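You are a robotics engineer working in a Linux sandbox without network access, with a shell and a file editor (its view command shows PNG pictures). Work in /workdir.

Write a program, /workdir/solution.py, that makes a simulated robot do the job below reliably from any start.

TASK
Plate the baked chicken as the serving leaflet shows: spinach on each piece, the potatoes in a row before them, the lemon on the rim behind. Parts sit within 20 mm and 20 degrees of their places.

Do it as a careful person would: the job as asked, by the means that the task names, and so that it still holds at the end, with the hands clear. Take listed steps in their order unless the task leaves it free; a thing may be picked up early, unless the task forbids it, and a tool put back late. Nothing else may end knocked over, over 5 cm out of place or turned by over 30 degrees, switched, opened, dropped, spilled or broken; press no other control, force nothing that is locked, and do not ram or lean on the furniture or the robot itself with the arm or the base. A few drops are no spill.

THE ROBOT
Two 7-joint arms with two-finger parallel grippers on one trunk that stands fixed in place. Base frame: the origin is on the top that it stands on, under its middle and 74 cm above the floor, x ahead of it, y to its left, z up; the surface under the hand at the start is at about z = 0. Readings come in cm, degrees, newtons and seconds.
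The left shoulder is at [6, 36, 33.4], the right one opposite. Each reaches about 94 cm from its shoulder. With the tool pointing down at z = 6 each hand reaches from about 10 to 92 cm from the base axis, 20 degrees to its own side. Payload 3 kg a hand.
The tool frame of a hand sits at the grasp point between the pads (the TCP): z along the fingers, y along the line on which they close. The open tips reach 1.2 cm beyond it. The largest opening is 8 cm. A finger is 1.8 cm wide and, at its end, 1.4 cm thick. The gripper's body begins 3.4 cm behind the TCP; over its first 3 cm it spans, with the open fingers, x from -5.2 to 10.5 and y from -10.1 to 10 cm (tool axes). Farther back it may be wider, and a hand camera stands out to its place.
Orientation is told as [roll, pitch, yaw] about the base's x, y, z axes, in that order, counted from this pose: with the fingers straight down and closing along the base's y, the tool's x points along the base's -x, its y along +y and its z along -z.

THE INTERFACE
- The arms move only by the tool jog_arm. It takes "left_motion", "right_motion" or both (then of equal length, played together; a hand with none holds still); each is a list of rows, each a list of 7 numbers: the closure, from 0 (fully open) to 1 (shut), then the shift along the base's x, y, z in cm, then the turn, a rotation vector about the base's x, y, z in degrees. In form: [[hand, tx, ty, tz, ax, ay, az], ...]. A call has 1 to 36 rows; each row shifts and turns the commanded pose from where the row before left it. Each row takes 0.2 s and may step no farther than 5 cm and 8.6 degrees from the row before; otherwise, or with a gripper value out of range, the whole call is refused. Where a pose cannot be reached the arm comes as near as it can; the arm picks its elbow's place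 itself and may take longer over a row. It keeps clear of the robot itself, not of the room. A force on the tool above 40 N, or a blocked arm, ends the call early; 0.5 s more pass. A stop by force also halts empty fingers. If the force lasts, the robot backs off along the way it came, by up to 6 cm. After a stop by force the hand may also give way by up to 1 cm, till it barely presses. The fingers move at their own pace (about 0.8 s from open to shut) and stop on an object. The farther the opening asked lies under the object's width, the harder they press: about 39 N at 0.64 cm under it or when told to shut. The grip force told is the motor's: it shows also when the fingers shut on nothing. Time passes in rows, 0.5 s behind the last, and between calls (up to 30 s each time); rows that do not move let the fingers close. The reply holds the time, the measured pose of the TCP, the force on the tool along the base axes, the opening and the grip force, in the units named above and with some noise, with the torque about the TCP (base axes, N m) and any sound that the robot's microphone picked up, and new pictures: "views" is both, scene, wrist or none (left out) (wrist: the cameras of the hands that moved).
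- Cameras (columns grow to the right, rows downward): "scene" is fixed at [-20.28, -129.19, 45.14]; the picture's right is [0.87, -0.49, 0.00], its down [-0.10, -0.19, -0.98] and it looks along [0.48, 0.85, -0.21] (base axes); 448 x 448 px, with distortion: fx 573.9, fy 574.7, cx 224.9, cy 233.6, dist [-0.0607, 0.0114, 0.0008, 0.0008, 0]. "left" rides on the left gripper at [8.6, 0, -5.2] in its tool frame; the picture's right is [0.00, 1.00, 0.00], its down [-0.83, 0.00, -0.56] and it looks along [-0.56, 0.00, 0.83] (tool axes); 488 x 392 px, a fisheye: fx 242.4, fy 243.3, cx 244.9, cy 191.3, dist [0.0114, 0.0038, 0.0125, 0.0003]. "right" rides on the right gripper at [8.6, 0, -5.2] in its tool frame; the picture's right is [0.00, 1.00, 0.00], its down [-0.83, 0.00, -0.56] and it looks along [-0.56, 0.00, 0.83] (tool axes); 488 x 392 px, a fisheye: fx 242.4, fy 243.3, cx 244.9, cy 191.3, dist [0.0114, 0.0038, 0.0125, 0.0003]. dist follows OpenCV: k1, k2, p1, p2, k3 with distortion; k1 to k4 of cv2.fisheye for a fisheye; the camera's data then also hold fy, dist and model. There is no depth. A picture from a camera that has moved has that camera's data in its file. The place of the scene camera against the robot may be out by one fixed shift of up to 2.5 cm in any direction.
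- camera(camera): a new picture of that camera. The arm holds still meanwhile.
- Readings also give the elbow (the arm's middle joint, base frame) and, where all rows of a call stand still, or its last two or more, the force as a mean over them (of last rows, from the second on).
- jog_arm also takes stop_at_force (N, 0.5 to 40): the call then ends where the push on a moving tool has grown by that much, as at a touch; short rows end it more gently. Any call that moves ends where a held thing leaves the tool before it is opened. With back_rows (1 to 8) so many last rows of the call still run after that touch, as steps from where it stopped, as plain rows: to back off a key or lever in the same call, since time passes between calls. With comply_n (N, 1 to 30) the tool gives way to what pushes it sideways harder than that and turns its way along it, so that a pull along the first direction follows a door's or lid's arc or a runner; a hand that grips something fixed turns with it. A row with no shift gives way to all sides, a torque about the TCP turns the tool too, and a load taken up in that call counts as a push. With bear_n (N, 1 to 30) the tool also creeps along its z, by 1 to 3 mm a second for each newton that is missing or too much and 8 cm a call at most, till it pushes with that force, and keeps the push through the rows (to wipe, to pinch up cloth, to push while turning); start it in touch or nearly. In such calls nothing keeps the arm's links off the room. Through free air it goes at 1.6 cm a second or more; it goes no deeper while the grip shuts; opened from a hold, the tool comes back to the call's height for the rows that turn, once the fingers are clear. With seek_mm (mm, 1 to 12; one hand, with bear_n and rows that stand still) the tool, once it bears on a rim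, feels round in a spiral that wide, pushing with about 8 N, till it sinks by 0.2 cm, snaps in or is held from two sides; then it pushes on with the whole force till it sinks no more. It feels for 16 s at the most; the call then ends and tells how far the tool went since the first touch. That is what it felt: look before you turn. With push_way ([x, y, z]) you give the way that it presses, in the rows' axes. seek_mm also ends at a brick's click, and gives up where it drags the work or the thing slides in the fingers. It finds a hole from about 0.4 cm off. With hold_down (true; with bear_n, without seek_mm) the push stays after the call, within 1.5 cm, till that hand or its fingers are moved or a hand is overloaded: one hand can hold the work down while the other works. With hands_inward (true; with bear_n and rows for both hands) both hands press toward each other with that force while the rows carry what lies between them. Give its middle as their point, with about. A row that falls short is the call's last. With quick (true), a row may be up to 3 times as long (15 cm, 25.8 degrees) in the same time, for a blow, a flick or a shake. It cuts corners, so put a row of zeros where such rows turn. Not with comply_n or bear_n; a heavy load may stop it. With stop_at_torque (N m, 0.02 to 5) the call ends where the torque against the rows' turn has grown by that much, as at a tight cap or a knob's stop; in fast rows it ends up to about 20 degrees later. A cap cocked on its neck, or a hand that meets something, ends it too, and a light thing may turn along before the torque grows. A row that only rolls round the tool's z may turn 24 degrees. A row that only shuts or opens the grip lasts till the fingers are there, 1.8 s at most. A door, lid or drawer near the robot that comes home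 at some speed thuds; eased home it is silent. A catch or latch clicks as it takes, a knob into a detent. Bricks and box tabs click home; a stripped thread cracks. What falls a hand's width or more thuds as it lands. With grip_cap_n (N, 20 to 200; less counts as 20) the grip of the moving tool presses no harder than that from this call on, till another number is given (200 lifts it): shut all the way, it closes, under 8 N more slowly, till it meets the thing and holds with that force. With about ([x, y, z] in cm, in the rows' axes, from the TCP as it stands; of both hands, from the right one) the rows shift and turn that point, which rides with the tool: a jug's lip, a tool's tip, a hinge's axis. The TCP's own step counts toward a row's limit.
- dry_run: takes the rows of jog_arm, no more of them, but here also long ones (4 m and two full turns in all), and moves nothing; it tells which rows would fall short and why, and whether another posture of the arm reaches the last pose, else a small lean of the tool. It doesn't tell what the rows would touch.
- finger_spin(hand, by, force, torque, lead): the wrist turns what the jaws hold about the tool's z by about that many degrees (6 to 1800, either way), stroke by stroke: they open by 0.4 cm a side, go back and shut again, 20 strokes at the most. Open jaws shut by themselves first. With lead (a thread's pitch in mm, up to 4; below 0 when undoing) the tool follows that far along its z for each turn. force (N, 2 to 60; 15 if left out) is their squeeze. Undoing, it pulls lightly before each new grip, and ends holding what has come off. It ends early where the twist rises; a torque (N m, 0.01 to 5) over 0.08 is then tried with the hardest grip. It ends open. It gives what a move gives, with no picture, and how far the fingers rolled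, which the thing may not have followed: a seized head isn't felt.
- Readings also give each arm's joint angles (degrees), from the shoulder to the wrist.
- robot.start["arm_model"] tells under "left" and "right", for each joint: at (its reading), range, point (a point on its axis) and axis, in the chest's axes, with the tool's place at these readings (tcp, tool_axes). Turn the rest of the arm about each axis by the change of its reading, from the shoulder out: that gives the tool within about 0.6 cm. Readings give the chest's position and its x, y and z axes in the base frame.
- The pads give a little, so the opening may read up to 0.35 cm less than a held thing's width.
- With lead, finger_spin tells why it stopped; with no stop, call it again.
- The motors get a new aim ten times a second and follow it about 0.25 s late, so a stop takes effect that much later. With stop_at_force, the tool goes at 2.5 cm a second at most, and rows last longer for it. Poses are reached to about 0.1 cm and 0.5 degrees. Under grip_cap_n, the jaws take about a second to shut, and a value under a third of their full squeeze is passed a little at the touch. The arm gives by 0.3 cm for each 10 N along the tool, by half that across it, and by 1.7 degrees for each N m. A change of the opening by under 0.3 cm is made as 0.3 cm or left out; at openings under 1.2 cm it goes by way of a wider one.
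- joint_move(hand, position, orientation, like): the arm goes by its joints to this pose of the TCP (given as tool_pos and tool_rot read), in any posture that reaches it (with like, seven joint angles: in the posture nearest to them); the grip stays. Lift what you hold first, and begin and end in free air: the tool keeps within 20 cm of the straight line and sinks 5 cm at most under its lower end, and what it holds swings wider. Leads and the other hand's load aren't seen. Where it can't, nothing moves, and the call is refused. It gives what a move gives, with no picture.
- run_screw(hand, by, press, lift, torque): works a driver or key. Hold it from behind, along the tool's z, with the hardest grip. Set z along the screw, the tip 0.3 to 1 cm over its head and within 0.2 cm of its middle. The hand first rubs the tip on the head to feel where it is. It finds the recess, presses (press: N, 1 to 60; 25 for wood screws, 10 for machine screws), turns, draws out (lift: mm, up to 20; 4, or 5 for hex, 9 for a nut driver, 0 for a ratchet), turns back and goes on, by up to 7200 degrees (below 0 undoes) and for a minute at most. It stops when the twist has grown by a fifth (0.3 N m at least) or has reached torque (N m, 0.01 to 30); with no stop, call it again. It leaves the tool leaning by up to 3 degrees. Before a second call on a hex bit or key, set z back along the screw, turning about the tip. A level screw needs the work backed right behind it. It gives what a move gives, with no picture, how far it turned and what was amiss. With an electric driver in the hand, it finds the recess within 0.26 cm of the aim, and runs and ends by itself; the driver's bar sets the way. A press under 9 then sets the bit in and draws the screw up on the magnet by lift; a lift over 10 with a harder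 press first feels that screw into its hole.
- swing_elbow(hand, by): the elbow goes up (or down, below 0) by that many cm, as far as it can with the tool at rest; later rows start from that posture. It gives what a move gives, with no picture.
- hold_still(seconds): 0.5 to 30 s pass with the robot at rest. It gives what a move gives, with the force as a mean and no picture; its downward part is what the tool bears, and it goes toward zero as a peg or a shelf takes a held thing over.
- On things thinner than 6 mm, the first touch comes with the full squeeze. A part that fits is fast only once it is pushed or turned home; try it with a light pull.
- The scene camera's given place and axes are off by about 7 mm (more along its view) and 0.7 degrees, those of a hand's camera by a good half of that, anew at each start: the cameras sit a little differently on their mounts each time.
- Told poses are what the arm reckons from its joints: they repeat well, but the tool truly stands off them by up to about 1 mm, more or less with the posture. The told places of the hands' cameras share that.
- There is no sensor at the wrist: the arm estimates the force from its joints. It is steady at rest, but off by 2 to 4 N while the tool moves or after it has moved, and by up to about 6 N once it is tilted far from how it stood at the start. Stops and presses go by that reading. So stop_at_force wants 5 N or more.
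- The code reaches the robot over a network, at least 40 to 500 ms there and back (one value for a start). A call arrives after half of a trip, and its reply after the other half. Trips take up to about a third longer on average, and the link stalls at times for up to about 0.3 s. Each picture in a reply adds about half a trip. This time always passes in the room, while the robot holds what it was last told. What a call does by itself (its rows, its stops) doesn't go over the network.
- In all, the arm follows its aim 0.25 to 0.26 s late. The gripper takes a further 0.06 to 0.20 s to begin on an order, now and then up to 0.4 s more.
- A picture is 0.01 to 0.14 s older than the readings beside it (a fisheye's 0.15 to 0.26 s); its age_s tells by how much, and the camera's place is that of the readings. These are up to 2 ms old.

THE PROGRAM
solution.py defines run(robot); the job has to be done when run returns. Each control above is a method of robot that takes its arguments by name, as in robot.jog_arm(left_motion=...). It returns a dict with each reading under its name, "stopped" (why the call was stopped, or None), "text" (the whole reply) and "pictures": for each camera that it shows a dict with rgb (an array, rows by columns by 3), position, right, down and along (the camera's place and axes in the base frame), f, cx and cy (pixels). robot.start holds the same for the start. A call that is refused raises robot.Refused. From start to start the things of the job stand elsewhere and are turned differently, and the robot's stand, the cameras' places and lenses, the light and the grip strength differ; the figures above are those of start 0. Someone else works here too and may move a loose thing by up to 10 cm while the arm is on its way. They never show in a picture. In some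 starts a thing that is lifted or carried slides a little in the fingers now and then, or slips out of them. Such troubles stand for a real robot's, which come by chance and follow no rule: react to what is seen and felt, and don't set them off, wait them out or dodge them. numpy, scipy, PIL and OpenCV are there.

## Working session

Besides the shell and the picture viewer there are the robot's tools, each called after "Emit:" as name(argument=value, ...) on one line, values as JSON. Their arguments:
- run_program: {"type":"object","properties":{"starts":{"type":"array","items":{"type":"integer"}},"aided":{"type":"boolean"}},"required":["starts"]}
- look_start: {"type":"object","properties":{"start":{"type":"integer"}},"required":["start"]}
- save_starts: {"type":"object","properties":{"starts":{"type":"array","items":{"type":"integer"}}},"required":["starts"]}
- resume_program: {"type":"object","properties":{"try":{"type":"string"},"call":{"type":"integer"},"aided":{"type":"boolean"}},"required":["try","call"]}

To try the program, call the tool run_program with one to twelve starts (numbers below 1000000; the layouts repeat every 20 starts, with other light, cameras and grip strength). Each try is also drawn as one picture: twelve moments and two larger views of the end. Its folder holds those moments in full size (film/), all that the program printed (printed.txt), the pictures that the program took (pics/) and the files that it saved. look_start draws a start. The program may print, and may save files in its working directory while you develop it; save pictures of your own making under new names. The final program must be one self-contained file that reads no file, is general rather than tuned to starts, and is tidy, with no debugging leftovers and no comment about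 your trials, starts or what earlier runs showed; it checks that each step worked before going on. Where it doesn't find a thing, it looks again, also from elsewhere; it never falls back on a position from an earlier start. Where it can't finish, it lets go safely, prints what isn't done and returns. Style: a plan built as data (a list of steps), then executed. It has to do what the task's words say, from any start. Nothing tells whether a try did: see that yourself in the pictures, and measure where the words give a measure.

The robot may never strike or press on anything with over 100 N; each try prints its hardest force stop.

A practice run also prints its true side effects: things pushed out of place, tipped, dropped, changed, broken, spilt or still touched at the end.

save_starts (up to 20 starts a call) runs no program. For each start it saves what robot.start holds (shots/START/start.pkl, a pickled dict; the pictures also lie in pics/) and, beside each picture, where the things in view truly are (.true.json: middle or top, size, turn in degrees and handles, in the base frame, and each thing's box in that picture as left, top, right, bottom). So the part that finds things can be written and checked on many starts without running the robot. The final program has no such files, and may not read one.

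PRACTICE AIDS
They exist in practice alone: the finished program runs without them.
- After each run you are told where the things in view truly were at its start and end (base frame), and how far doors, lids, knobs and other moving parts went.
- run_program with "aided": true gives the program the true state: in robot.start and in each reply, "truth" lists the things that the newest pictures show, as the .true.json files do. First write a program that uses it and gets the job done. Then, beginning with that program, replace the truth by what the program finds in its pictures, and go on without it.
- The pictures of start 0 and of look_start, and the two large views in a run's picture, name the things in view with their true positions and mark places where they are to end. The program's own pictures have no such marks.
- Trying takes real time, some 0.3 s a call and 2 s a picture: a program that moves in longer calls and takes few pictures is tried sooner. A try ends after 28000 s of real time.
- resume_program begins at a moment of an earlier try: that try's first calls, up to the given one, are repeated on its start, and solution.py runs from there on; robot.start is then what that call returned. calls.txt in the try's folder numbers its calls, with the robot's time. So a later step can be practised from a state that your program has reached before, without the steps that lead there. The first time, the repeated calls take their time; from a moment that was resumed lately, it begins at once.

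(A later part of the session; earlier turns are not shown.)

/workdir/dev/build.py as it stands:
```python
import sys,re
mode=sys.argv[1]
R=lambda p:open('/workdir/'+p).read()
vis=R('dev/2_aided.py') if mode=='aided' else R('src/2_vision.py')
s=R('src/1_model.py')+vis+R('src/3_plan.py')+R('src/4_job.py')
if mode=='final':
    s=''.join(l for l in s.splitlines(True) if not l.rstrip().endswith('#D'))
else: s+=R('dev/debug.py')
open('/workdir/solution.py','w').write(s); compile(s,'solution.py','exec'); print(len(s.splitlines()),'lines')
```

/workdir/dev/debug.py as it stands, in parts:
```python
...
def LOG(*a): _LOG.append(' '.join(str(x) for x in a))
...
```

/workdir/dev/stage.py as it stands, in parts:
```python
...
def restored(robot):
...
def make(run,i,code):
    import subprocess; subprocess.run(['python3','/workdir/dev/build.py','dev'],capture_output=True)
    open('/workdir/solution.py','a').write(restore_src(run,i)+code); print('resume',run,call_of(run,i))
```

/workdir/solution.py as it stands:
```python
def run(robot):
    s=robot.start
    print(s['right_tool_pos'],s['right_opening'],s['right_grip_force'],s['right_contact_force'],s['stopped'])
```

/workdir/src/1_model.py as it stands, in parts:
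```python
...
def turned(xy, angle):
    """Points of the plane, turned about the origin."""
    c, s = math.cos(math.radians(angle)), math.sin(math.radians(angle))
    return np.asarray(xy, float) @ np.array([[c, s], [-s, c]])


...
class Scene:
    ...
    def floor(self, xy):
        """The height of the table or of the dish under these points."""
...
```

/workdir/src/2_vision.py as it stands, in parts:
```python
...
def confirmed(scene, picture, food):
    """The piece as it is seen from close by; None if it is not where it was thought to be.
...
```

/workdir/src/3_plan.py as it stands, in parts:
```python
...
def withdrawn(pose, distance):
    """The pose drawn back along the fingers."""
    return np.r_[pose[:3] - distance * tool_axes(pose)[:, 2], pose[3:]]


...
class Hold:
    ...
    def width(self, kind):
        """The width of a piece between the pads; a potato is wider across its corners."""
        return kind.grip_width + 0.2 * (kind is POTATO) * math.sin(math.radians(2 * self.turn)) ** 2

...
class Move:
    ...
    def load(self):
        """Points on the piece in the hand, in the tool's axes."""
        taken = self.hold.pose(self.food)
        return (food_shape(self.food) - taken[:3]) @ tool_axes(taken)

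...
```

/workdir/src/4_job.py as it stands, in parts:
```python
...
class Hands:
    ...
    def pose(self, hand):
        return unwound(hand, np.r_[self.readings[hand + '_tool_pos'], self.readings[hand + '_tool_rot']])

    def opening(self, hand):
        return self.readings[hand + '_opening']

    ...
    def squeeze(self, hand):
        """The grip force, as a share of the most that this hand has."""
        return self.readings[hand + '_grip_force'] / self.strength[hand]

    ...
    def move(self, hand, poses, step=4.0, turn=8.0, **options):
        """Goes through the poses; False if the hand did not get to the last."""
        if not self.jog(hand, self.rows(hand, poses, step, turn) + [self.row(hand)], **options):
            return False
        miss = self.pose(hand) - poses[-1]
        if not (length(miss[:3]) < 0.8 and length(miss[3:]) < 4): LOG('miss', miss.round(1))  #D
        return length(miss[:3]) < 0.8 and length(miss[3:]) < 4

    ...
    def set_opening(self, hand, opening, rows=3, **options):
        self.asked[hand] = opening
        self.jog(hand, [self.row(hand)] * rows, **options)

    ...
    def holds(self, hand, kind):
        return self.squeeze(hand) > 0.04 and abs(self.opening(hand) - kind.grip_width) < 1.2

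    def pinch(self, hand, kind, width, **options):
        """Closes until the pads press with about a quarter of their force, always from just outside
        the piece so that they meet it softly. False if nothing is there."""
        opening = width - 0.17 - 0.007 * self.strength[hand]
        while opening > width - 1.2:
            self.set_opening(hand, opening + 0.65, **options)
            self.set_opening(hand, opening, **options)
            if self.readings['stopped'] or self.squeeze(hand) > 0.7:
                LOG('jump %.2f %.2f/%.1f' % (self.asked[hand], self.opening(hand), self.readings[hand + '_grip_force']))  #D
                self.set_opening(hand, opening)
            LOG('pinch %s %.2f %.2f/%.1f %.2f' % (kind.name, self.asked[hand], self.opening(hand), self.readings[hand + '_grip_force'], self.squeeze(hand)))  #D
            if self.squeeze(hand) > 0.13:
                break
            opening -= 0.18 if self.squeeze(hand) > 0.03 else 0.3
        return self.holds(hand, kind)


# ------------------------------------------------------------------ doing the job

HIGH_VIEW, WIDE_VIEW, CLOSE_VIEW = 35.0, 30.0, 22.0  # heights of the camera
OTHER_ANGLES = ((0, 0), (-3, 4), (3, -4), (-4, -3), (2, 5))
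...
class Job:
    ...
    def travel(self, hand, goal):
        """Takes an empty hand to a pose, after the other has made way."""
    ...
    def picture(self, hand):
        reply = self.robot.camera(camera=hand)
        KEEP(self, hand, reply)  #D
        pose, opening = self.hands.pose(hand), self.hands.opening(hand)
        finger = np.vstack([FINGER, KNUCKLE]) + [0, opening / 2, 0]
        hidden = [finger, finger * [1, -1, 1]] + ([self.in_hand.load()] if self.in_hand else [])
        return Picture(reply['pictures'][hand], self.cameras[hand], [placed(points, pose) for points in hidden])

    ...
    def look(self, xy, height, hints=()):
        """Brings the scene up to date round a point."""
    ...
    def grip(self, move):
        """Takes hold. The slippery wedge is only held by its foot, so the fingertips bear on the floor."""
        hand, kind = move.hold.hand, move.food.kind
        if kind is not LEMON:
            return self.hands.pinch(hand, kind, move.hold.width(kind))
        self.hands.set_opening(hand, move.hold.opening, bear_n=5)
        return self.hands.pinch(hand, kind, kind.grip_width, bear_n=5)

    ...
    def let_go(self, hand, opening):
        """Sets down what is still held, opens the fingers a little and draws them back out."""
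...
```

Emit:
resume_program(try="033_start69", call=452)

```text
start 69: the program ran to its end; ended at 752 s after 0 calls; force stops 1, the hardest at 40 N; side effects: none; picture: runs/037_start69/film.png
truly, at the start (base frame, cm): flowered serving plate middle [30.8, -8.5, 1.1], turned -88.0 degrees; baked chicken piece middle [27.3, 25.7, 1.7], turned -7.0 degrees; creamed spinach clump middle [35.8, 28.2, 1.3], turned 146.0 degrees; baked chicken piece middle [27.3, 17.3, 1.7], turned 7.0 degrees; creamed spinach clump middle [37.9, 16.2, 1.3], turned 97.0 degrees; roast potato middle [24.7, -29.2, 1.7], turned -91.0 degrees; roast potato middle [27.1, -36.2, 1.7], turned -51.0 degrees; roast potato middle [30.4, -27.9, 1.7], turned -31.0 degrees; lemon wedge middle [40.3, -27.8, 1.3], turned -80.0 degrees; serving leaflet middle [57.8, -6.9, 13.3], turned -90.0 degrees; steel tray middle [31.6, -32.8, 0.6], turned -91.0 degrees; small foil-lined pan middle [32.3, 21.5, 1.8], turned -90.0 degrees
truly, at the end (base frame, cm): flowered serving plate middle [30.8, -8.5, 1.1], turned -88.0 degrees; baked chicken piece middle [33.3, -11.8, 2.0], turned 6.0 degrees; creamed spinach clump middle [33.1, -11.7, 4.1], turned 151.0 degrees; baked chicken piece middle [33.4, -5.1, 2.0], turned 2.0 degrees; creamed spinach clump middle [33.5, -5.2, 4.2], turned 96.0 degrees; roast potato middle [27.1, -5.0, 1.9], turned 92.0 degrees; roast potato middle [25.8, -8.6, 1.9], turned 1.0 degrees; roast potato middle [27.1, -12.4, 1.9], turned -91.0 degrees; lemon wedge middle [37.8, -28.8, 1.3], turned -60.0 degrees; steel tray middle [32.4, -32.3, 0.6], turned -91.0 degrees; serving leaflet middle [57.8, -6.9, 13.3], turned -90.0 degrees
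[43.31, -28.96, 12.21] 8.01 0.1 [-0.2, -1.2, 1.3] None
```

Emit:
resume_program(try="033_start69", call=512)

```text
start 69: the program ran to its end; ended at 867 s after 0 calls; force stops 1, the hardest at 40 N; side effects: none; picture: runs/038_start69/film.png
truly, at the start (base frame, cm): flowered serving plate middle [30.8, -8.5, 1.1], turned -88.0 degrees; baked chicken piece middle [27.3, 25.7, 1.7], turned -7.0 degrees; creamed spinach clump middle [35.8, 28.2, 1.3], turned 146.0 degrees; baked chicken piece middle [27.3, 17.3, 1.7], turned 7.0 degrees; creamed spinach clump middle [37.9, 16.2, 1.3], turned 97.0 degrees; roast potato middle [24.7, -29.2, 1.7], turned -91.0 degrees; roast potato middle [27.1, -36.2, 1.7], turned -51.0 degrees; roast potato middle [30.4, -27.9, 1.7], turned -31.0 degrees; lemon wedge middle [40.3, -27.8, 1.3], turned -80.0 degrees; serving leaflet middle [57.8, -6.9, 13.3], turned -90.0 degrees; steel tray middle [31.6, -32.8, 0.6], turned -91.0 degrees; small foil-lined pan middle [32.3, 21.5, 1.8], turned -90.0 degrees
truly, at the end (base frame, cm): flowered serving plate middle [30.8, -8.5, 1.1], turned -88.0 degrees; baked chicken piece middle [33.3, -11.8, 2.0], turned 6.0 degrees; creamed spinach clump middle [33.1, -11.7, 4.1], turned 151.0 degrees; baked chicken piece middle [33.4, -5.1, 2.0], turned 2.0 degrees; creamed spinach clump middle [33.5, -5.2, 4.2], turned 96.0 degrees; roast potato middle [27.1, -5.0, 1.9], turned 92.0 degrees; roast potato middle [25.8, -8.6, 1.9], turned 1.0 degrees; roast potato middle [27.1, -12.4, 1.9], turned -91.0 degrees; lemon wedge middle [37.4, -28.8, 1.3], turned -60.0 degrees; steel tray middle [32.6, -32.2, 0.6], turned -91.0 degrees; serving leaflet middle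 [57.8, -6.9, 13.3], turned -90.0 degrees
[43.37, -28.96, 12.19] 7.95 0.1 [0.5, 0.0, 0.3] None
```

```bash
cd /workdir && ls -la dev/lem.py dev/exp_*.py; for d in runs/00[2-9]_* runs/01[01]_* runs/016_* runs/017_start20; do echo "== $d $(grep -c . $d/printed.txt) $(grep -ci lemon $d/solution.py) $(grep -i 'roll' $d/solution.py | head -2 | cut -c1-140)"; done; grep -v STOP runs/017_start20/printed.txt | head -20 | cut -c1-200; cat dev/lem.py | head -40
```

```text
-rw-r--r-- 1 agent agent 1308 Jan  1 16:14 dev/exp_grip.py
-rw-r--r-- 1 agent agent 1524 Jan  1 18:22 dev/exp_grip2.py
-rw-r--r-- 1 agent agent 2065 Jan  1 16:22 dev/exp_lemon.py
-rw-r--r-- 1 agent agent 2825 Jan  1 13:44 dev/lem.py
== runs/002_start1   
== runs/003_start0 72 0 def orient(roll=0,pitch=0,yaw=0): return Rot.from_euler('xyz',[roll,pitch,yaw],degrees=True)
== runs/004_start2 73 0 def orient(roll=0,pitch=0,yaw=0): return Rot.from_euler('xyz',[roll,pitch,yaw],degrees=True)
== runs/005_start7 76 2 def orient(roll=0,pitch=0,yaw=0): return Rot.from_euler('xyz',[roll,pitch,yaw],degrees=True)
== runs/006_start0 48 0 def orient(roll=0,pitch=0,yaw=0): return Rot.from_euler('xyz',[roll,pitch,yaw],degrees=True)
== runs/007_start11 66 1 def orient(roll=0,pitch=0,yaw=0): return Rot.from_euler('xyz',[roll,pitch,yaw],degrees=True)
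== runs/008_start11 34 2 def orient(roll=0,pitch=0,yaw=0): return Rot.from_euler('xyz',[roll,pitch,yaw],degrees=True)
== runs/009_start8 22 2 def orient(roll=0,pitch=0,yaw=0): return Rot.from_euler('xyz',[roll,pitch,yaw],degrees=True)
== runs/010_start8 13 5 def orient(roll=0,pitch=0,yaw=0): return Rot.from_euler('xyz',[roll,pitch,yaw],degrees=True)
== runs/011_start19 16 5 def orient(roll=0,pitch=0,yaw=0): return Rot.from_euler('xyz',[roll,pitch,yaw],degrees=True)
== runs/016_start20 2 12 [x, y, z, roll, pitch, yaw]. Everything is found with the two hand cameras.
        roll = food.slope * math.cos(math.radians(self.turn)) if food.kind is LEMON else 0.0
== runs/017_start20 9 12 [x, y, z, roll, pitch, yaw]. Everything is found with the two hand cameras.
        roll = food.slope * math.cos(math.radians(self.turn)) if food.kind is LEMON else 0.0
Traceback (most recent call last):
  File "solution.py", line 884, in run
    hold=job.planner.holds(h,f,'pinch',0)[0][2]; H.asked[h]=4.6; p=hold.pose(f)
         ~~~~~~~~~~~~~~~~~~~~~~~~~~~~~~~~^^^
IndexError: list index out of range
H='right'
def ask(b,w,n=6,dz=0.02,**kw):
    b.grip[H]=float(np.clip(1-w/8,0,1))
    b.last=b.r.jog_arm(**{H+'_motion':[[b.grip[H],0,0,dz*(-1)**i,0,0,0] for i in range(n)]},**kw)
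    return '%.2f/%.0f/z%.2f/%.0f'%(b.last[H+'_opening'],b.last[H+'_grip_force'],b.last[H+'_tool_pos'][2],b.last[H+'_contact_force'][2])
def axes(t):
    a=np.radians(t['yaw']); return np.array([np.cos(a),np.sin(a)]),np.array([-np.sin(a),np.cos(a)])
def lemon(b,tag='pre'):
    b.T=b.snap(H,tag)['truth']; L=[t for t in b.T if 'lemon' in t['name']]
    return L[0] if L else None
def near(y,m=180,c=0): return (y-c+m/2)%m-m/2+c
def recentre(b,goal,yaw):
    for k in range(3):
        b.go(H,[*goal,12],orient(),grip=.5); t=lemon(b); c=np.array(t['centre'][:2]); e,u=axes(t)
        d=near(yaw-t['yaw'],360)
        if np.hypot(*(c-goal))<1.5 and abs(d)<25: return t
        d=np.clip(d,-90,90); y=near(t['yaw'],180,-d/2); c=c+.25*u
        b.go(H,[*c,5],orient(0,0,y)); b.go(H,[*c,2.45],orient(0,0,y),step=1); ask(b,1.55)
        b.go(H,[*goal,2.45],orient(0,0,y+d),step=.8); ask(b,3.5); b.go(H,[*goal,6],orient(0,0,y+d))
    b.go(H,[*goal,12],orient()); return lemon(b)
def trial(b,goal,dy,z,off,w0,ws,tilt=0,side=0,bear=0,yaw=None,along=0,hold=3):
    t=recentre(b,goal,(-90 if dy>45 else 0) if yaw is None else yaw); e,u=axes(t); c=np.array(t['centre'][:2])+off*u+along*e
    r=Rot.from_rotvec(-np.radians(tilt)*np.array([*e,0]))*Rot.from_rotvec(np.radians(side)*np.array([*u,0]))*orient(0,0,near(t['yaw']+dy))
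    b.go(H,[*c,5],r,grip=1-w0/8,grip_cap_n=20); b.go(H,[*c,z+1],r); b.go(H,[*c,z],r,step=.25,stop_at_force=7)
    z=b.last[H+'_tool_pos'][2]; kw={}
    if bear: kw=dict(bear_n=bear); ask(b,w0,5,0,**kw)
    out=[(w,ask(b,w,6,0 if bear else .02,**kw)) for w in ws]
    b.snap(H,'held'); b.go(H,[*c,z+2.5],r,step=.5); ok=not b.last['stopped']; b.last=b.r.hold_still(seconds=hold); q=lemon(b,'lift')
    print('T dy',dy,'z %.2f'%z,'off',off,'tilt',tilt,side,'bear',bear,out,'-> %.2f/%.0f'%(b.last[H+'_opening'],b.last[H+'_grip_force']),q and (round(q['centre'][2],1),near(q['yaw']-t['yaw'],360),q['tilt']),'HELD' if q and q['centre'][2]>2.5 else '')
    if b.last[H+'_grip_force']>.5: b.go(H,[*c,z+.2],r,step=.5,stop_at_force=6)
    ask(b,w0); b.go(H,[*c,8],r)
def setup(b):
    b.go('left',[42,32,32],orient()); b.go(H,[42,-30,32],orient()); T=b.snap(H,'a')['truth']
    pl=np.array([t for t in T if 'plate' in t['name']][0]['centre'][:2])
    t=max([t for t in T if 'potato' in t['name']],key=lambda t:t['centre'][0]); c=t['centre'][:2]; r=orient(0,0,near(t['yaw'],90))
    b.go(H,[*c,8],r,grip=.45,grip_cap_n=20); b.go(H,[*c,2.4],r,step=2); ask(b,2.9); b.go(H,[*c,8],r); b.go(H,[*pl,8],r); b.go(H,[*pl,2.7],r,step=2); ask(b,4.4); b.go(H,[*pl,12],r)
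    return np.array([t for t in T if 'tray' in t['name']][0]['centre'][:2])+[3.5,0]grep: runs/002_start1/printed.txt: No such file or directory
grep: runs/002_start1/solution.py: No such file or directory
grep: runs/002_start1/solution.py: No such file or directory
```

```bash
cd /workdir && for d in runs/009_* runs/010_* runs/011_*; do echo "== $d"; grep -v STOP $d/printed.txt | cut -c1-230; done
```

```text
== runs/009_start8
lemon [41.3, -30.2, 1.3] 98.0 90 1.65 (0, -0.6) 1.63 [(5.7, '5.67/0', 0.9)]
     lifted 5.67 0.1 [([41.0, -30.6, 1.3], 119.0, 0)]
lemon [41.0, -30.6, 1.3] 119.0 90 1.65 (0, -0.9) 1.64 [(5.5, '5.51/0', 1.3)]
     lifted 5.51 0.1 [([40.5, -31.3, 1.3], 145.0, 0)]
lemon [40.5, -31.3, 1.3] 145.0 90 1.65 (0, -0.3) 1.66 [(5.5, '5.51/0', 1.5)]
     lifted 5.51 0.0 []
lemon [39.6, -34.4, 1.3] -157.0 90 1.8 (0, -0.6) 2.32 [(5.5, '5.53/0', 0.7)]
     lifted 5.51 0.0 [([39.6, -34.4, 1.3], -157.0, 0)]
lemon [39.6, -34.4, 1.3] -157.0 90 1.95 (0, -0.6) 2.33 [(5.3, '5.20/2', 3.0)]
     lifted 5.42 0.0 [([39.6, -34.4, 1.3], -157.0, 0)]
lemon [39.6, -34.4, 1.3] -157.0 90 2.1 (0, -0.6) 2.3 [(5.1, '5.18/4', 4.6)]
     lifted 4.99 0.1 [([39.5, -34.3, 1.3], -158.0, 0)]
lemon [39.5, -34.3, 1.3] -158.0 0 1.58 (0, 0) 2.34 [(2.2, '2.25/0', 1.2)]
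     lifted 2.25 0.1 [([39.5, -34.3, 1.3], -157.0, 0)]
lemon [39.5, -34.3, 1.3] -157.0 0 1.58 (0, 0) 2.33 [(1.9, '1.93/0', 0.1)]
     lifted 1.93 0.0 [([39.5, -34.2, 1.3], -158.0, 0)]
== runs/010_start8
T dy 0 z 1.63 off 0 tilt 0 0 bear 10 [(2.2, '2.32/3/z1.62/11')] -> 2.30/3 (3.5, 0.0, 0) HELD
T dy 0 z 1.64 off 0 tilt 0 0 bear 25 [(1.9, '2.99/1/z1.64/1')] -> 1.94/0 (1.3, 0.0, 0) 
T dy 0 z 1.63 off 0 tilt 0 0 bear 15 [(0, '2.14/19/z1.62/16')] -> 2.11/19 (3.4, 0.0, 0) HELD
T dy 0 z 1.97 off 0.1 tilt 7 0 bear 0 [(2.0, '1.98/0/z1.97/0'), (1.6, '1.78/8/z2.00/0')] -> 1.57/0 (1.3, 0.0, 0) 
T dy 0 z 2.23 off 0.2 tilt 13 0 bear 0 [(0, '1.06/18/z2.54/9')] -> 0.79/19 (1.3, -1.0, 2) 
T dy 90 z 1.65 off -1.2 tilt 0 0 bear 10 [(5.8, '5.71/1/z1.64/7')] -> 5.69/0 (1.3, -26.0, 1) 
T dy 90 z 1.65 off -1.1 tilt 0 0 bear 20 [(5.6, '5.60/0/z1.60/21')] -> 5.56/0 (1.3, -34.0, 1) 
T dy 90 z 1.84 off -1.0 tilt 0 0 bear 0 [(5.7, '5.78/3/z1.89/2')] -> 5.65/0 (1.3, 0.0, 1) 
T dy 90 z 1.96 off -0.85 tilt 0 0 bear 0 [(5.5, '5.60/4/z2.07/4')] -> 5.47/0 (1.3, 1.0, 1) 
T dy 90 z 2.06 off -0.3 tilt 0 0 bear 0 [(5.5, '5.54/4/z2.11/4')] -> 5.38/0 (1.3, 0.0, 1) 
T dy 90 z 1.83 off -0.5 tilt 0 0 bear 0 [(0, '5.06/17/z2.33/17')] -> 0.00/13 (1.3, 0.0, 1) 
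T dy 90 z 2.96 off -0.8 tilt -25 0 bear 0 [(5.7, '5.74/0/z2.95/0')] -> 5.74/0 (1.3, 0.0, 1) 
T dy 90 z 1.88 off -0.4 tilt 25 0 bear 0 [(5.7, '5.76/0/z1.88/0')] -> 5.76/0 (1.3, -7.0, 1) 
== runs/011_start19
   spinach [47.7, 14.0, 1.3] 149.0 0 pan [[37.3, 21.5, 1.8]]
touch 3.45
end [45.88, 15.93, 3.25] [-0.4, -1.2, 3.8] None
   spinach [47.1, 15.0, 1.3] 150.0 0 pan [[37.1, 22.0, 1.8]]
  z 3.1 ['1.55/0/z4.72/-1', '1.25/0/z4.72/-1']
  z 2.8 ['1.39/0/z4.73/0', '1.09/0/z4.73/0']
  z 2.4 ['1.49/0/z4.72/-1', '1.19/0/z4.72/-1']
  z 2.0 ['1.52/0/z4.72/-0', '1.22/0/z4.72/-0']
   chicken [30.3, 29.1, 1.7] 174.0 0 pan [[37.3, 21.7, 1.8]]
touch 3.01
end [32.41, 26.26, 4.17] [-1.9, 3.3, 7.4] None
   chicken [32.3, 26.3, 1.7] 174.0 0 pan [[37.3, 21.7, 1.8]]
  z 3.9 ['3.46/1/z4.02/3', '3.17/3/z4.06/6']
  z 3.4 ['4.36/2/z3.38/1', '4.19/8/z3.37/1']
  z 2.9 ['4.59/0/z2.97/0', '4.46/5/z2.90/1']
  z 2.4 ['4.39/1/z2.46/1', '4.39/9/z2.46/0']
```

```bash
cd /workdir && cat > dev/exp_lemon2.py <<'E'
import sys; sys.path.insert(0,'/workdir/dev')
from stage import make
import pickle
run=sys.argv[1]; S=pickle.load(open('/workdir/runs/%s/shots.pkl'%run,'rb'))
i=[k for k,s in enumerate(S) if s['tag']=='serve'][-1]
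make(run,i,'''
def run(robot):
    job=restored(robot); H=job.hands; h='right'; sc=job.scene; res={}
    f=[f for f in sc.foods if f.kind is LEMON][0]; m=None
    ask=2.42-0.17-0.007*H.strength[h]
    for rep in range(%s):
      for var in %s:
        bear,pre,off,down=var
        if m is None:
            job.look(f.xy,20); f=[f for f in sc.foods if f.kind is LEMON][0]
            c=sorted(job.planner.holds(h,f,'pinch',0),key=lambda q:abs(q[2].pose(f)[5]-90))
            if not c: continue
            H.asked[h]=c[0][2].opening; job.travel(h,withdrawn(c[0][2].pose(f),HOVER)); H.jog(h,[H.row(h)]*2)
            f=confirmed(sc,job.picture(h),f) or f; m=c[0][2]; base=m.pose(f)
        p=base.copy(); p[:2]-=turned([0,off],f.yaw); H.asked[h]=3.7
        H.move(h,[withdrawn(p,0.6)],1.5); H.move(h,[withdrawn(p,-0.3)],0.15,stop_at_force=TOUCH)
        kw=dict(bear_n=bear) if bear else {}; lim=''
        if bear: H.set_opening(h,3.7,**kw)
        if down: H.jog(h,[H.row(h,(0,0,-down))])
        for w in ([pre] if pre else [])+[ask]:
            H.set_opening(h,w,**kw); lim+='!'*bool(H.readings['stopped'])
        o=lim+'%%.2f/%%.0f'%%(H.opening(h),H.readings[h+'_grip_force'])
        ok=H.move(h,[p+[0,0,1.3,0,0,0]],.6) and H.holds(h,LEMON)
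        ok2=ok and H.move(h,[p+[-3,0,1.3,-6,0,-50],p+[0,0,1.3,0,0,0]],2.5,7) and H.holds(h,LEMON)
        o+=' ' if ok2 else 'x ' if ok else 'X '
        if ok2: H.move(h,[p+[0,0,.2,0,0,0]],.5)
        H.set_opening(h,3.5); base[:2]=p[:2]+turned([0,.08],f.yaw)
        if not ok2 or lim or var==(%s)[-1]: job.let_go(h,3.5); m=None
        res[var]=res.get(var,'')+o
    for k,v in res.items(): print(k,v)
    open('log.txt','w').write('\\n'.join(_LOG)+'\\n')
'''%(sys.argv[2],sys.argv[3],sys.argv[3]))
E
python3 dev/exp_lemon2.py 032_start69 7 "[(5,2.68,0,0),(5,2.5,0.15,0),(0,2.68,0,0),(0,2.5,0.15,0),(0,2.5,0.15,0.12),(3,0,0.15,0)]"
```

```text
resume 032_start69 325
```

Emit:
resume_program(try="032_start69", call=325)

```text
start 69: the program ran to its end; ended at 1248 s after 494 calls; force stops 5, the hardest at 40 N; side effects: none; picture: runs/039_start69/film.png
truly, at the start (base frame, cm): flowered serving plate middle [30.8, -8.5, 1.1], turned -88.0 degrees; baked chicken piece middle [27.3, 25.7, 1.7], turned -7.0 degrees; creamed spinach clump middle [35.8, 28.2, 1.3], turned 146.0 degrees; baked chicken piece middle [27.3, 17.3, 1.7], turned 7.0 degrees; creamed spinach clump middle [37.9, 16.2, 1.3], turned 97.0 degrees; roast potato middle [24.7, -29.2, 1.7], turned -91.0 degrees; roast potato middle [27.1, -36.2, 1.7], turned -51.0 degrees; roast potato middle [30.4, -27.9, 1.7], turned -31.0 degrees; lemon wedge middle [40.3, -27.8, 1.3], turned -80.0 degrees; serving leaflet middle [57.8, -6.9, 13.3], turned -90.0 degrees; steel tray middle [31.6, -32.8, 0.6], turned -91.0 degrees; small foil-lined pan middle [32.3, 21.5, 1.8], turned -90.0 degrees
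truly, at the end (base frame, cm): flowered serving plate middle [30.8, -8.5, 1.1], turned -88.0 degrees; baked chicken piece middle [33.3, -11.8, 2.0], turned 6.0 degrees; creamed spinach clump middle [33.1, -11.7, 4.1], turned 151.0 degrees; baked chicken piece middle [33.4, -5.1, 2.0], turned 2.0 degrees; creamed spinach clump middle [33.5, -5.2, 4.2], turned 96.0 degrees; roast potato middle [27.1, -5.0, 1.9], turned 92.0 degrees; roast potato middle [25.8, -8.6, 1.9], turned 1.0 degrees; roast potato middle [27.1, -12.4, 1.9], turned -91.0 degrees; lemon wedge middle [36.4, -26.8, 0.8], turned -63.0 degrees; steel tray middle [34.9, -30.5, 0.6], turned -91.0 degrees; serving leaflet middle [57.8, -6.9, 13.3], turned -90.0 degrees
(5, 2.68, 0, 0) 2.24/7 2.24/7 2.24/6 2.21/9 2.24/7 2.24/7 2.04/1X 
(5, 2.5, 0.15, 0) 2.21/9 2.13/6X 2.21/8 2.21/8 2.21/8 2.21/9 2.07/2 
(0, 2.68, 0, 0) 2.21/8 2.21/8 2.02/0X 2.21/8 2.21/8 2.21/9 2.07/0X 
(0, 2.5, 0.15, 0) 2.21/8 2.21/8 2.18/8 !2.21/9 2.16/6X 2.21/8 1.99/0X 
(0, 2.5, 0.15, 0.12) !2.21/9 2.21/8 2.24/6 2.18/9X 2.24/8 2.18/7X 2.04/0X 
(3, 0, 0.15, 0) 2.21/9 !2.10/4X 2.10/3X 2.16/5 2.21/8 !1.85/31 1.99/0X
```

```bash
cd /workdir && python3 - <<'E'
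s=open('src/4_job.py').read()
a=s.index("    def pinch(self, hand, kind, width, **options):"); b=s.index("\n\n# ------------------------------------------------------------------ doing the job")
s=s[:a]+'''    def pinch(self, hand, kind, width, tries, **options):
        """Closes until the pads press with about a quarter of their force, always from just outside
        the piece so that they meet it softly. False if nothing is there."""
        opening = width - 0.17 - 0.007 * self.strength[hand]
        for _ in range(tries):
            self.set_opening(hand, opening + 0.65, **options)
            self.set_opening(hand, opening, **options)
            if self.squeeze(hand) > 0.7: LOG('jump')  #D
            LOG('pinch %s %.2f %.2f/%.1f %.2f' % (kind.name, self.asked[hand], self.opening(hand), self.readings[hand + '_grip_force'], self.squeeze(hand)))  #D
            if 0.13 < self.squeeze(hand) < 0.7:
                break
            opening -= 0.18 if self.squeeze(hand) > 0.03 else 0.3
        return self.holds(hand, kind)
'''+s[b:]
s=s.replace("return self.hands.pinch(hand, kind, move.hold.width(kind))","return self.hands.pinch(hand, kind, move.hold.width(kind), 3)")
s=s.replace("return self.hands.pinch(hand, kind, kind.grip_width, bear_n=5)","return self.hands.pinch(hand, kind, kind.grip_width, 1, bear_n=5)")
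s=s.replace('''"""Takes hold. The slippery wedge is only held by its foot, so the fingertips bear on the floor."""''','''"""Takes hold. The slippery wedge is only held by its foot, so the fingertips bear on the floor;
        closing farther would only drive a finger up its face."""''')
open('src/4_job.py','w').write(s)
E
grep -n "def confirmed" -A10 src/2_vision.py | head -14; python3 dev/build.py dev; cut -c1-150 runs/025_start58/log.txt | tail -30 | grep -v "^  \[" | cut -c1-200 | tail -8
```

```text
358:def confirmed(scene, picture, food):
359-    """The piece as it is seen from close by; None if it is not where it was thought to be.
360-    A wide fit can stray where the hand hides a part, so a narrow one has the last word."""
361-    for reach, turn, doubt in ((1.5, 21, DOUBT), (0.4, 6, 0.0)):
362-        seen, sighting = refitted(scene, picture, food, reach, turn)
363-        ALL.append((seen, sighting, True, dict(FEAT), []))  #D
364-        near = length(seen.xy - food.xy) < 0.9 and abs(seen.yaw - food.yaw) < (46 if food.kind is POTATO else 13)
365-        if near and sighting.score > LOOKS[food.kind].sure - doubt:
366-            return seen
367-    return None
1495 lines
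noplan lemon
noplan lemon
noplan lemon
noplan lemon
noplan lemon
noplan lemon
noplan lemon
noplan lemon
```

Emit:
run_program(starts=[72,73,74,75,76,77,78,79])

```text
start 72: the program ran to its end; ended at 993 s after 514 calls; force stops 0; side effects: none; picture: runs/040_start72/film.png
truly, at the start (base frame, cm): flowered serving plate middle [34.4, 6.3, 1.1], turned -90.0 degrees; baked chicken piece middle [32.3, 40.7, 1.7], turned -7.0 degrees; creamed spinach clump middle [43.7, 29.2, 1.3], turned 27.0 degrees; baked chicken piece middle [32.3, 32.3, 1.7], turned 7.0 degrees; creamed spinach clump middle [45.9, 48.6, 0.9], turned 69.0 degrees; roast potato middle [30.7, -14.1, 1.7], turned -95.0 degrees; roast potato middle [32.7, -21.2, 1.7], turned -55.0 degrees; roast potato middle [39.0, -13.4, 1.7], turned 167.0 degrees; lemon wedge middle [44.7, -24.0, 1.3], turned 127.0 degrees; serving leaflet middle [63.2, 5.6, 13.3], turned -90.0 degrees; small foil-lined pan middle [37.3, 36.5, 1.8], turned -90.0 degrees; steel tray middle [37.4, -18.1, 0.6], turned -95.0 degrees
truly, at the end (base frame, cm): flowered serving plate middle [34.4, 6.3, 1.1], turned -90.0 degrees; baked chicken piece middle [37.1, 2.9, 2.0], turned 2.0 degrees; creamed spinach clump middle [37.0, 3.5, 4.2], turned 28.0 degrees; baked chicken piece middle [37.2, 9.7, 2.0], turned 1.0 degrees; roast potato middle [30.3, 2.4, 1.9], turned -89.0 degrees; roast potato middle [30.8, 10.2, 1.9], turned -90.0 degrees; roast potato middle [29.1, 6.3, 1.9], turned 171.0 degrees; lemon wedge middle [44.7, 6.2, 2.9], turned -89.0 degrees
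Not done: left spinach
c0.4/3 c0.4/3 s0.1/0 p0.3/5 p0.1/0 p0.1/0 l0.5/0 | pics 117 cpu 84 {'stop': 1, 'gone': 7, 'untwist': 2, 'cal': 2}

start 73: the program ran to its end; ended at 502 s after 307 calls; force stops 0; side effects: none; picture: runs/040_start73/film.png
truly, at the start (base frame, cm): flowered serving plate middle [34.8, 7.0, 1.1], turned -84.0 degrees; baked chicken piece middle [32.3, 40.7, 1.7], turned -7.0 degrees; creamed spinach clump middle [48.2, 39.6, 1.3], turned -126.0 degrees; baked chicken piece middle [32.3, 32.3, 1.7], turned 7.0 degrees; creamed spinach clump middle [43.9, 30.1, 1.3], turned 56.0 degrees; roast potato middle [30.3, -14.5, 1.7], turned -90.0 degrees; roast potato middle [32.8, -21.5, 1.7], turned -50.0 degrees; roast potato middle [37.3, -15.0, 1.7], turned -10.0 degrees; lemon wedge middle [45.5, -13.6, 1.3], turned 63.0 degrees; serving leaflet middle [63.1, 6.7, 13.3], turned -90.0 degrees; small foil-lined pan middle [37.3, 36.5, 1.8], turned -90.0 degrees; steel tray middle [37.3, -18.0, 0.6], turned -90.0 degrees
truly, at the end (base frame, cm): flowered serving plate middle [28.8, 7.8, 1.1], turned -83.0 degrees; baked chicken piece middle [31.1, 11.5, 2.0], turned 6.0 degrees; creamed spinach clump middle [31.1, 11.3, 4.2], turned -119.0 degrees; baked chicken piece middle [31.8, 4.7, 2.0], turned 9.0 degrees; creamed spinach clump middle [31.4, 4.8, 4.1], turned 62.0 degrees; roast potato middle [25.4, 3.6, 1.9], turned -77.0 degrees; roast potato middle [24.3, 11.1, 1.9], turned -84.0 degrees; roast potato middle [23.6, 7.1, 1.9], turned 12.0 degrees; lemon wedge middle [39.1, 9.4, 2.9], turned -82.0 degrees
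The dish is plated.
c0.4/3 c0.4/-3 s0.5/0 s0.3/0 p0.2/-5 p0.2/13 p0.2/5 l0.4/0 | pics 62 cpu 30 {'stop': 1, 'gone': 1, 'cal': 3}

start 74: the program ran to its end; ended at 372 s after 240 calls; force stops 0; side effects: none; picture: runs/040_start74/film.png
truly, at the start (base frame, cm): flowered serving plate middle [29.4, -5.9, 1.1], turned -94.0 degrees; baked chicken piece middle [27.3, 25.7, 1.7], turned -7.0 degrees; creamed spinach clump middle [41.4, 23.7, 1.3], turned 59.0 degrees; baked chicken piece middle [27.3, 17.3, 1.7], turned 7.0 degrees; creamed spinach clump middle [43.2, 17.0, 1.3], turned -14.0 degrees; roast potato middle [25.3, -29.5, 1.7], turned -90.0 degrees; roast potato middle [27.0, -35.1, 1.7], turned -6.0 degrees; roast potato middle [32.3, -30.0, 1.7], turned -10.0 degrees; lemon wedge middle [38.7, -33.1, 1.3], turned -144.0 degrees; serving leaflet middle [57.3, -7.0, 13.3], turned -90.0 degrees; steel tray middle [32.3, -33.0, 0.6], turned -90.0 degrees; small foil-lined pan middle [32.3, 21.5, 1.8], turned -90.0 degrees
truly, at the end (base frame, cm): flowered serving plate middle [29.4, -5.9, 1.1], turned -94.0 degrees; baked chicken piece middle [32.3, -9.6, 2.1], turned -3.0 degrees; creamed spinach clump middle [31.8, -9.9, 4.2], turned 54.0 degrees; baked chicken piece middle [32.6, -2.8, 2.0], turned -5.0 degrees; creamed spinach clump middle [32.0, -3.1, 4.2], turned -19.0 degrees; roast potato middle [26.2, -2.0, 1.9], turned 90.0 degrees; roast potato middle [25.5, -9.2, 1.9], turned -5.0 degrees; roast potato middle [24.6, -5.5, 1.9], turned 79.0 degrees; lemon wedge middle [39.7, -6.9, 2.9], turned -95.0 degrees
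The dish is plated.
c0.9/3 c0.5/0 s1.0/0 s0.2/0 p0.6/5 p0.4/0 p0.5/-5 l0.4/0 | pics 47 cpu 22 {'stop': 2, 'cal': 2}

start 75: the program ran to its end; ended at 496 s after 259 calls; force stops 0; side effects: none; picture: runs/040_start75/film.png
truly, at the start (base frame, cm): flowered serving plate middle [30.5, -3.0, 1.1], turned -83.0 degrees; baked chicken piece middle [27.3, 30.7, 1.7], turned -7.0 degrees; creamed spinach clump middle [39.5, 33.4, 1.3], turned 63.0 degrees; baked chicken piece middle [27.3, 22.3, 1.7], turned 7.0 degrees; creamed spinach clump middle [38.4, 18.9, 1.3], turned -109.0 degrees; roast potato middle [23.2, -29.1, 1.7], turned -79.0 degrees; roast potato middle [28.2, -37.2, 1.7], turned -76.0 degrees; roast potato middle [30.2, -28.3, 1.7], turned 1.0 degrees; lemon wedge middle [39.0, -26.5, 1.3], turned 97.0 degrees; steel tray middle [30.7, -31.3, 0.6], turned -79.0 degrees; serving leaflet middle [57.6, -1.7, 13.3], turned -90.0 degrees; small foil-lined pan middle [32.3, 26.5, 1.8], turned -90.0 degrees
truly, at the end (base frame, cm): flowered serving plate middle [30.5, -3.0, 1.1], turned -83.0 degrees; baked chicken piece middle [33.7, -5.9, 2.0], turned 10.0 degrees; creamed spinach clump middle [33.7, -6.1, 4.2], turned 70.0 degrees; baked chicken piece middle [32.6, 0.8, 2.0], turned 9.0 degrees; creamed spinach clump middle [32.4, 0.9, 4.2], turned -102.0 degrees; roast potato middle [26.5, 0.1, 1.9], turned 98.0 degrees; roast potato middle [27.2, -6.6, 1.9], turned -174.0 degrees; roast potato middle [25.6, -3.5, 1.9], turned 98.0 degrees; lemon wedge middle [40.7, -1.6, 2.9], turned -83.0 degrees
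The dish is plated.
c0.5/3 c0.5/3 s0.6/0 s0.8/0 p0.5/-5 p0.8/5 p0.4/0 l0.5/0 | pics 50 cpu 25 {'stop': 1, 'cal': 2}

start 76: the program ran to its end; ended at 437 s after 294 calls; force stops 0; side effects: pl potato2 broken; picture: runs/040_start76/film.png
truly, at the start (base frame, cm): flowered serving plate middle [35.1, -8.4, 1.1], turned -89.0 degrees; baked chicken piece middle [32.3, 25.7, 1.7], turned -7.0 degrees; creamed spinach clump middle [40.4, 27.3, 1.3], turned 87.0 degrees; baked chicken piece middle [32.3, 17.3, 1.7], turned 7.0 degrees; creamed spinach clump middle [44.9, 18.1, 1.3], turned -87.0 degrees; roast potato middle [30.0, -31.8, 1.7], turned -87.0 degrees; roast potato middle [32.8, -38.7, 1.7], turned -47.0 degrees; roast potato middle [37.0, -32.0, 1.7], turned -7.0 degrees; lemon wedge middle [46.3, -35.7, 1.3], turned -57.0 degrees; serving leaflet middle [62.3, -7.0, 13.3], turned -90.0 degrees; small foil-lined pan middle [37.3, 21.5, 1.8], turned -90.0 degrees; steel tray middle [37.1, -35.0, 0.6], turned -87.0 degrees
truly, at the end (base frame, cm): flowered serving plate middle [35.1, -8.4, 1.1], turned -89.0 degrees; baked chicken piece middle [37.8, -11.8, 2.0], turned 1.0 degrees; creamed spinach clump middle [37.5, -11.7, 4.2], turned 89.0 degrees; baked chicken piece middle [37.8, -4.9, 2.0], turned 1.0 degrees; creamed spinach clump middle [37.2, -5.3, 4.2], turned -85.0 degrees; roast potato middle [31.5, -12.1, 1.9], turned -91.0 degrees; roast potato middle [31.1, -4.6, 1.9], turned -7.0 degrees; roast potato middle [29.9, -8.4, 1.9], turned -2.0 degrees; lemon wedge middle [45.5, -8.0, 2.9], turned -89.0 degrees
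The dish is plated.
c0.5/3 c0.5/0 s0.4/0 s0.3/0 p0.1/-5 p0.6/0 p0.4/-5 l0.4/0 | pics 57 cpu 30 {'stop': 2, 'lost': 1, 'gone': 1, 'untwist': 1, 'cal': 2}

start 77: the program ran to its end; ended at 440 s after 290 calls; force stops 0; side effects: none; picture: runs/040_start77/film.png
truly, at the start (base frame, cm): flowered serving plate middle [28.0, -1.3, 1.1], turned -98.0 degrees; baked chicken piece middle [27.3, 30.7, 1.7], turned -7.0 degrees; creamed spinach clump middle [35.9, 28.4, 1.3], turned 156.0 degrees; baked chicken piece middle [27.3, 22.3, 1.7], turned 7.0 degrees; creamed spinach clump middle [38.5, 22.5, 1.3], turned -20.0 degrees; roast potato middle [25.6, -26.6, 1.7], turned -93.0 degrees; roast potato middle [27.7, -33.7, 1.7], turned -53.0 degrees; roast potato middle [32.5, -27.5, 1.7], turned -13.0 degrees; lemon wedge middle [39.3, -28.1, 1.3], turned -147.0 degrees; serving leaflet middle [57.3, -2.0, 13.3], turned -90.0 degrees; steel tray middle [32.4, -30.5, 0.6], turned -93.0 degrees; small foil-lined pan middle [32.3, 26.5, 1.8], turned -90.0 degrees
truly, at the end (base frame, cm): flowered serving plate middle [28.0, -1.3, 1.1], turned -98.0 degrees; baked chicken piece middle [30.1, -5.0, 2.0], turned -7.0 degrees; creamed spinach clump middle [30.0, -5.2, 4.2], turned 149.0 degrees; baked chicken piece middle [31.1, 1.8, 2.0], turned -8.0 degrees; creamed spinach clump middle [30.7, 1.6, 4.1], turned -26.0 degrees; roast potato middle [25.0, 2.7, 1.9], turned 80.0 degrees; roast potato middle [23.9, -4.2, 1.9], turned 82.0 degrees; roast potato middle [23.2, -0.5, 1.9], turned 78.0 degrees; lemon wedge middle [38.3, -2.6, 2.9], turned -98.0 degrees
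The dish is plated.
c0.5/3 c0.4/0 s0.7/0 s0.4/0 p0.6/-10 p0.5/-5 p0.4/-10 l0.4/0 | pics 56 cpu 30 {'stop': 1, 'gone': 1, 'untwist': 1, 'cal': 2}

start 78: the program ran to its end; ended at 454 s after 262 calls; force stops 2, the hardest at 42 N; side effects: none; picture: runs/040_start78/film.png
truly, at the start (base frame, cm): flowered serving plate middle [36.5, 2.6, 1.1], turned -86.0 degrees; baked chicken piece middle [32.3, 35.7, 1.7], turned -7.0 degrees; creamed spinach clump middle [41.2, 32.9, 1.3], turned 1.0 degrees; baked chicken piece middle [32.3, 27.3, 1.7], turned 7.0 degrees; creamed spinach clump middle [42.0, 24.0, 1.3], turned 113.0 degrees; roast potato middle [28.9, -22.8, 1.7], turned -86.0 degrees; roast potato middle [31.9, -29.7, 1.7], turned -46.0 degrees; roast potato middle [35.9, -22.9, 1.7], turned -6.0 degrees; lemon wedge middle [43.6, -23.3, 1.3], turned -138.0 degrees; serving leaflet middle [63.4, 3.2, 13.3], turned -90.0 degrees; steel tray middle [36.1, -25.8, 0.6], turned -86.0 degrees; small foil-lined pan middle [37.3, 31.5, 1.8], turned -90.0 degrees
truly, at the end (base frame, cm): flowered serving plate middle [36.5, 2.6, 1.1], turned -86.0 degrees; baked chicken piece middle [39.4, -0.6, 2.0], turned 6.0 degrees; creamed spinach clump middle [39.4, -0.7, 4.2], turned 5.0 degrees; baked chicken piece middle [38.8, 6.2, 2.0], turned 3.0 degrees; creamed spinach clump middle [38.6, 6.4, 4.2], turned 113.0 degrees; roast potato middle [32.3, 6.1, 1.9], turned -87.0 degrees; roast potato middle [33.0, -1.6, 1.9], turned -81.0 degrees; roast potato middle [31.3, 2.4, 1.9], turned -2.0 degrees; lemon wedge middle [46.7, 3.3, 2.9], turned -86.0 degrees
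The dish is plated.
c0.5/3 c0.6/0 s0.5/0 s0.7/0 p0.0/0 p0.2/0 p0.2/-5 l0.6/0 | pics 51 cpu 26 {'stop': 4, 'lost': 1, 'cal': 2}

start 79: the program ran to its end; ended at 504 s after 317 calls; force stops 1, the hardest at 40 N; side effects: none; picture: runs/040_start79/film.png
truly, at the start (base frame, cm): flowered serving plate middle [35.5, -6.8, 1.1], turned -99.0 degrees; baked chicken piece middle [30.2, 28.9, 1.7], turned 174.0 degrees; creamed spinach clump middle [45.6, 27.3, 1.3], turned -81.0 degrees; baked chicken piece middle [32.3, 17.3, 1.7], turned 7.0 degrees; creamed spinach clump middle [47.7, 14.0, 1.3], turned 149.0 degrees; roast potato middle [31.1, -27.7, 1.7], turned -96.0 degrees; roast potato middle [32.8, -36.5, 1.7], turned -50.0 degrees; roast potato middle [37.3, -30.0, 1.7], turned -10.0 degrees; lemon wedge middle [44.8, -28.0, 1.3], turned 45.0 degrees; steel tray middle [37.3, -33.0, 0.6], turned -90.0 degrees; serving leaflet middle [62.3, -7.0, 13.3], turned -90.0 degrees; small foil-lined pan middle [37.3, 21.5, 1.8], turned -90.0 degrees
truly, at the end (base frame, cm): flowered serving plate middle [35.5, -6.8, 1.1], turned -99.0 degrees; baked chicken piece middle [38.9, -3.9, 2.0], turned -9.0 degrees; creamed spinach clump middle [37.3, -10.3, 4.2], turned -88.0 degrees; baked chicken piece middle [37.7, -10.6, 2.0], turned -9.0 degrees; creamed spinach clump middle [38.5, -4.0, 4.1], turned 142.0 degrees; roast potato middle [32.4, -2.5, 1.9], turned -10.0 degrees; roast potato middle [31.0, -10.0, 1.9], turned -14.0 degrees; roast potato middle [30.4, -5.8, 1.9], turned -9.0 degrees; lemon wedge middle [45.7, -8.4, 2.9], turned -99.0 degrees
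The dish is plated.
c0.6/0 c0.6/0 s0.3/0 s0.2/0 p0.4/0 p0.0/-15 p0.1/5 l0.5/0 | pics 60 cpu 39 {'stop': 4, 'lost': 1, 'untwist': 2, 'cal': 2}
```

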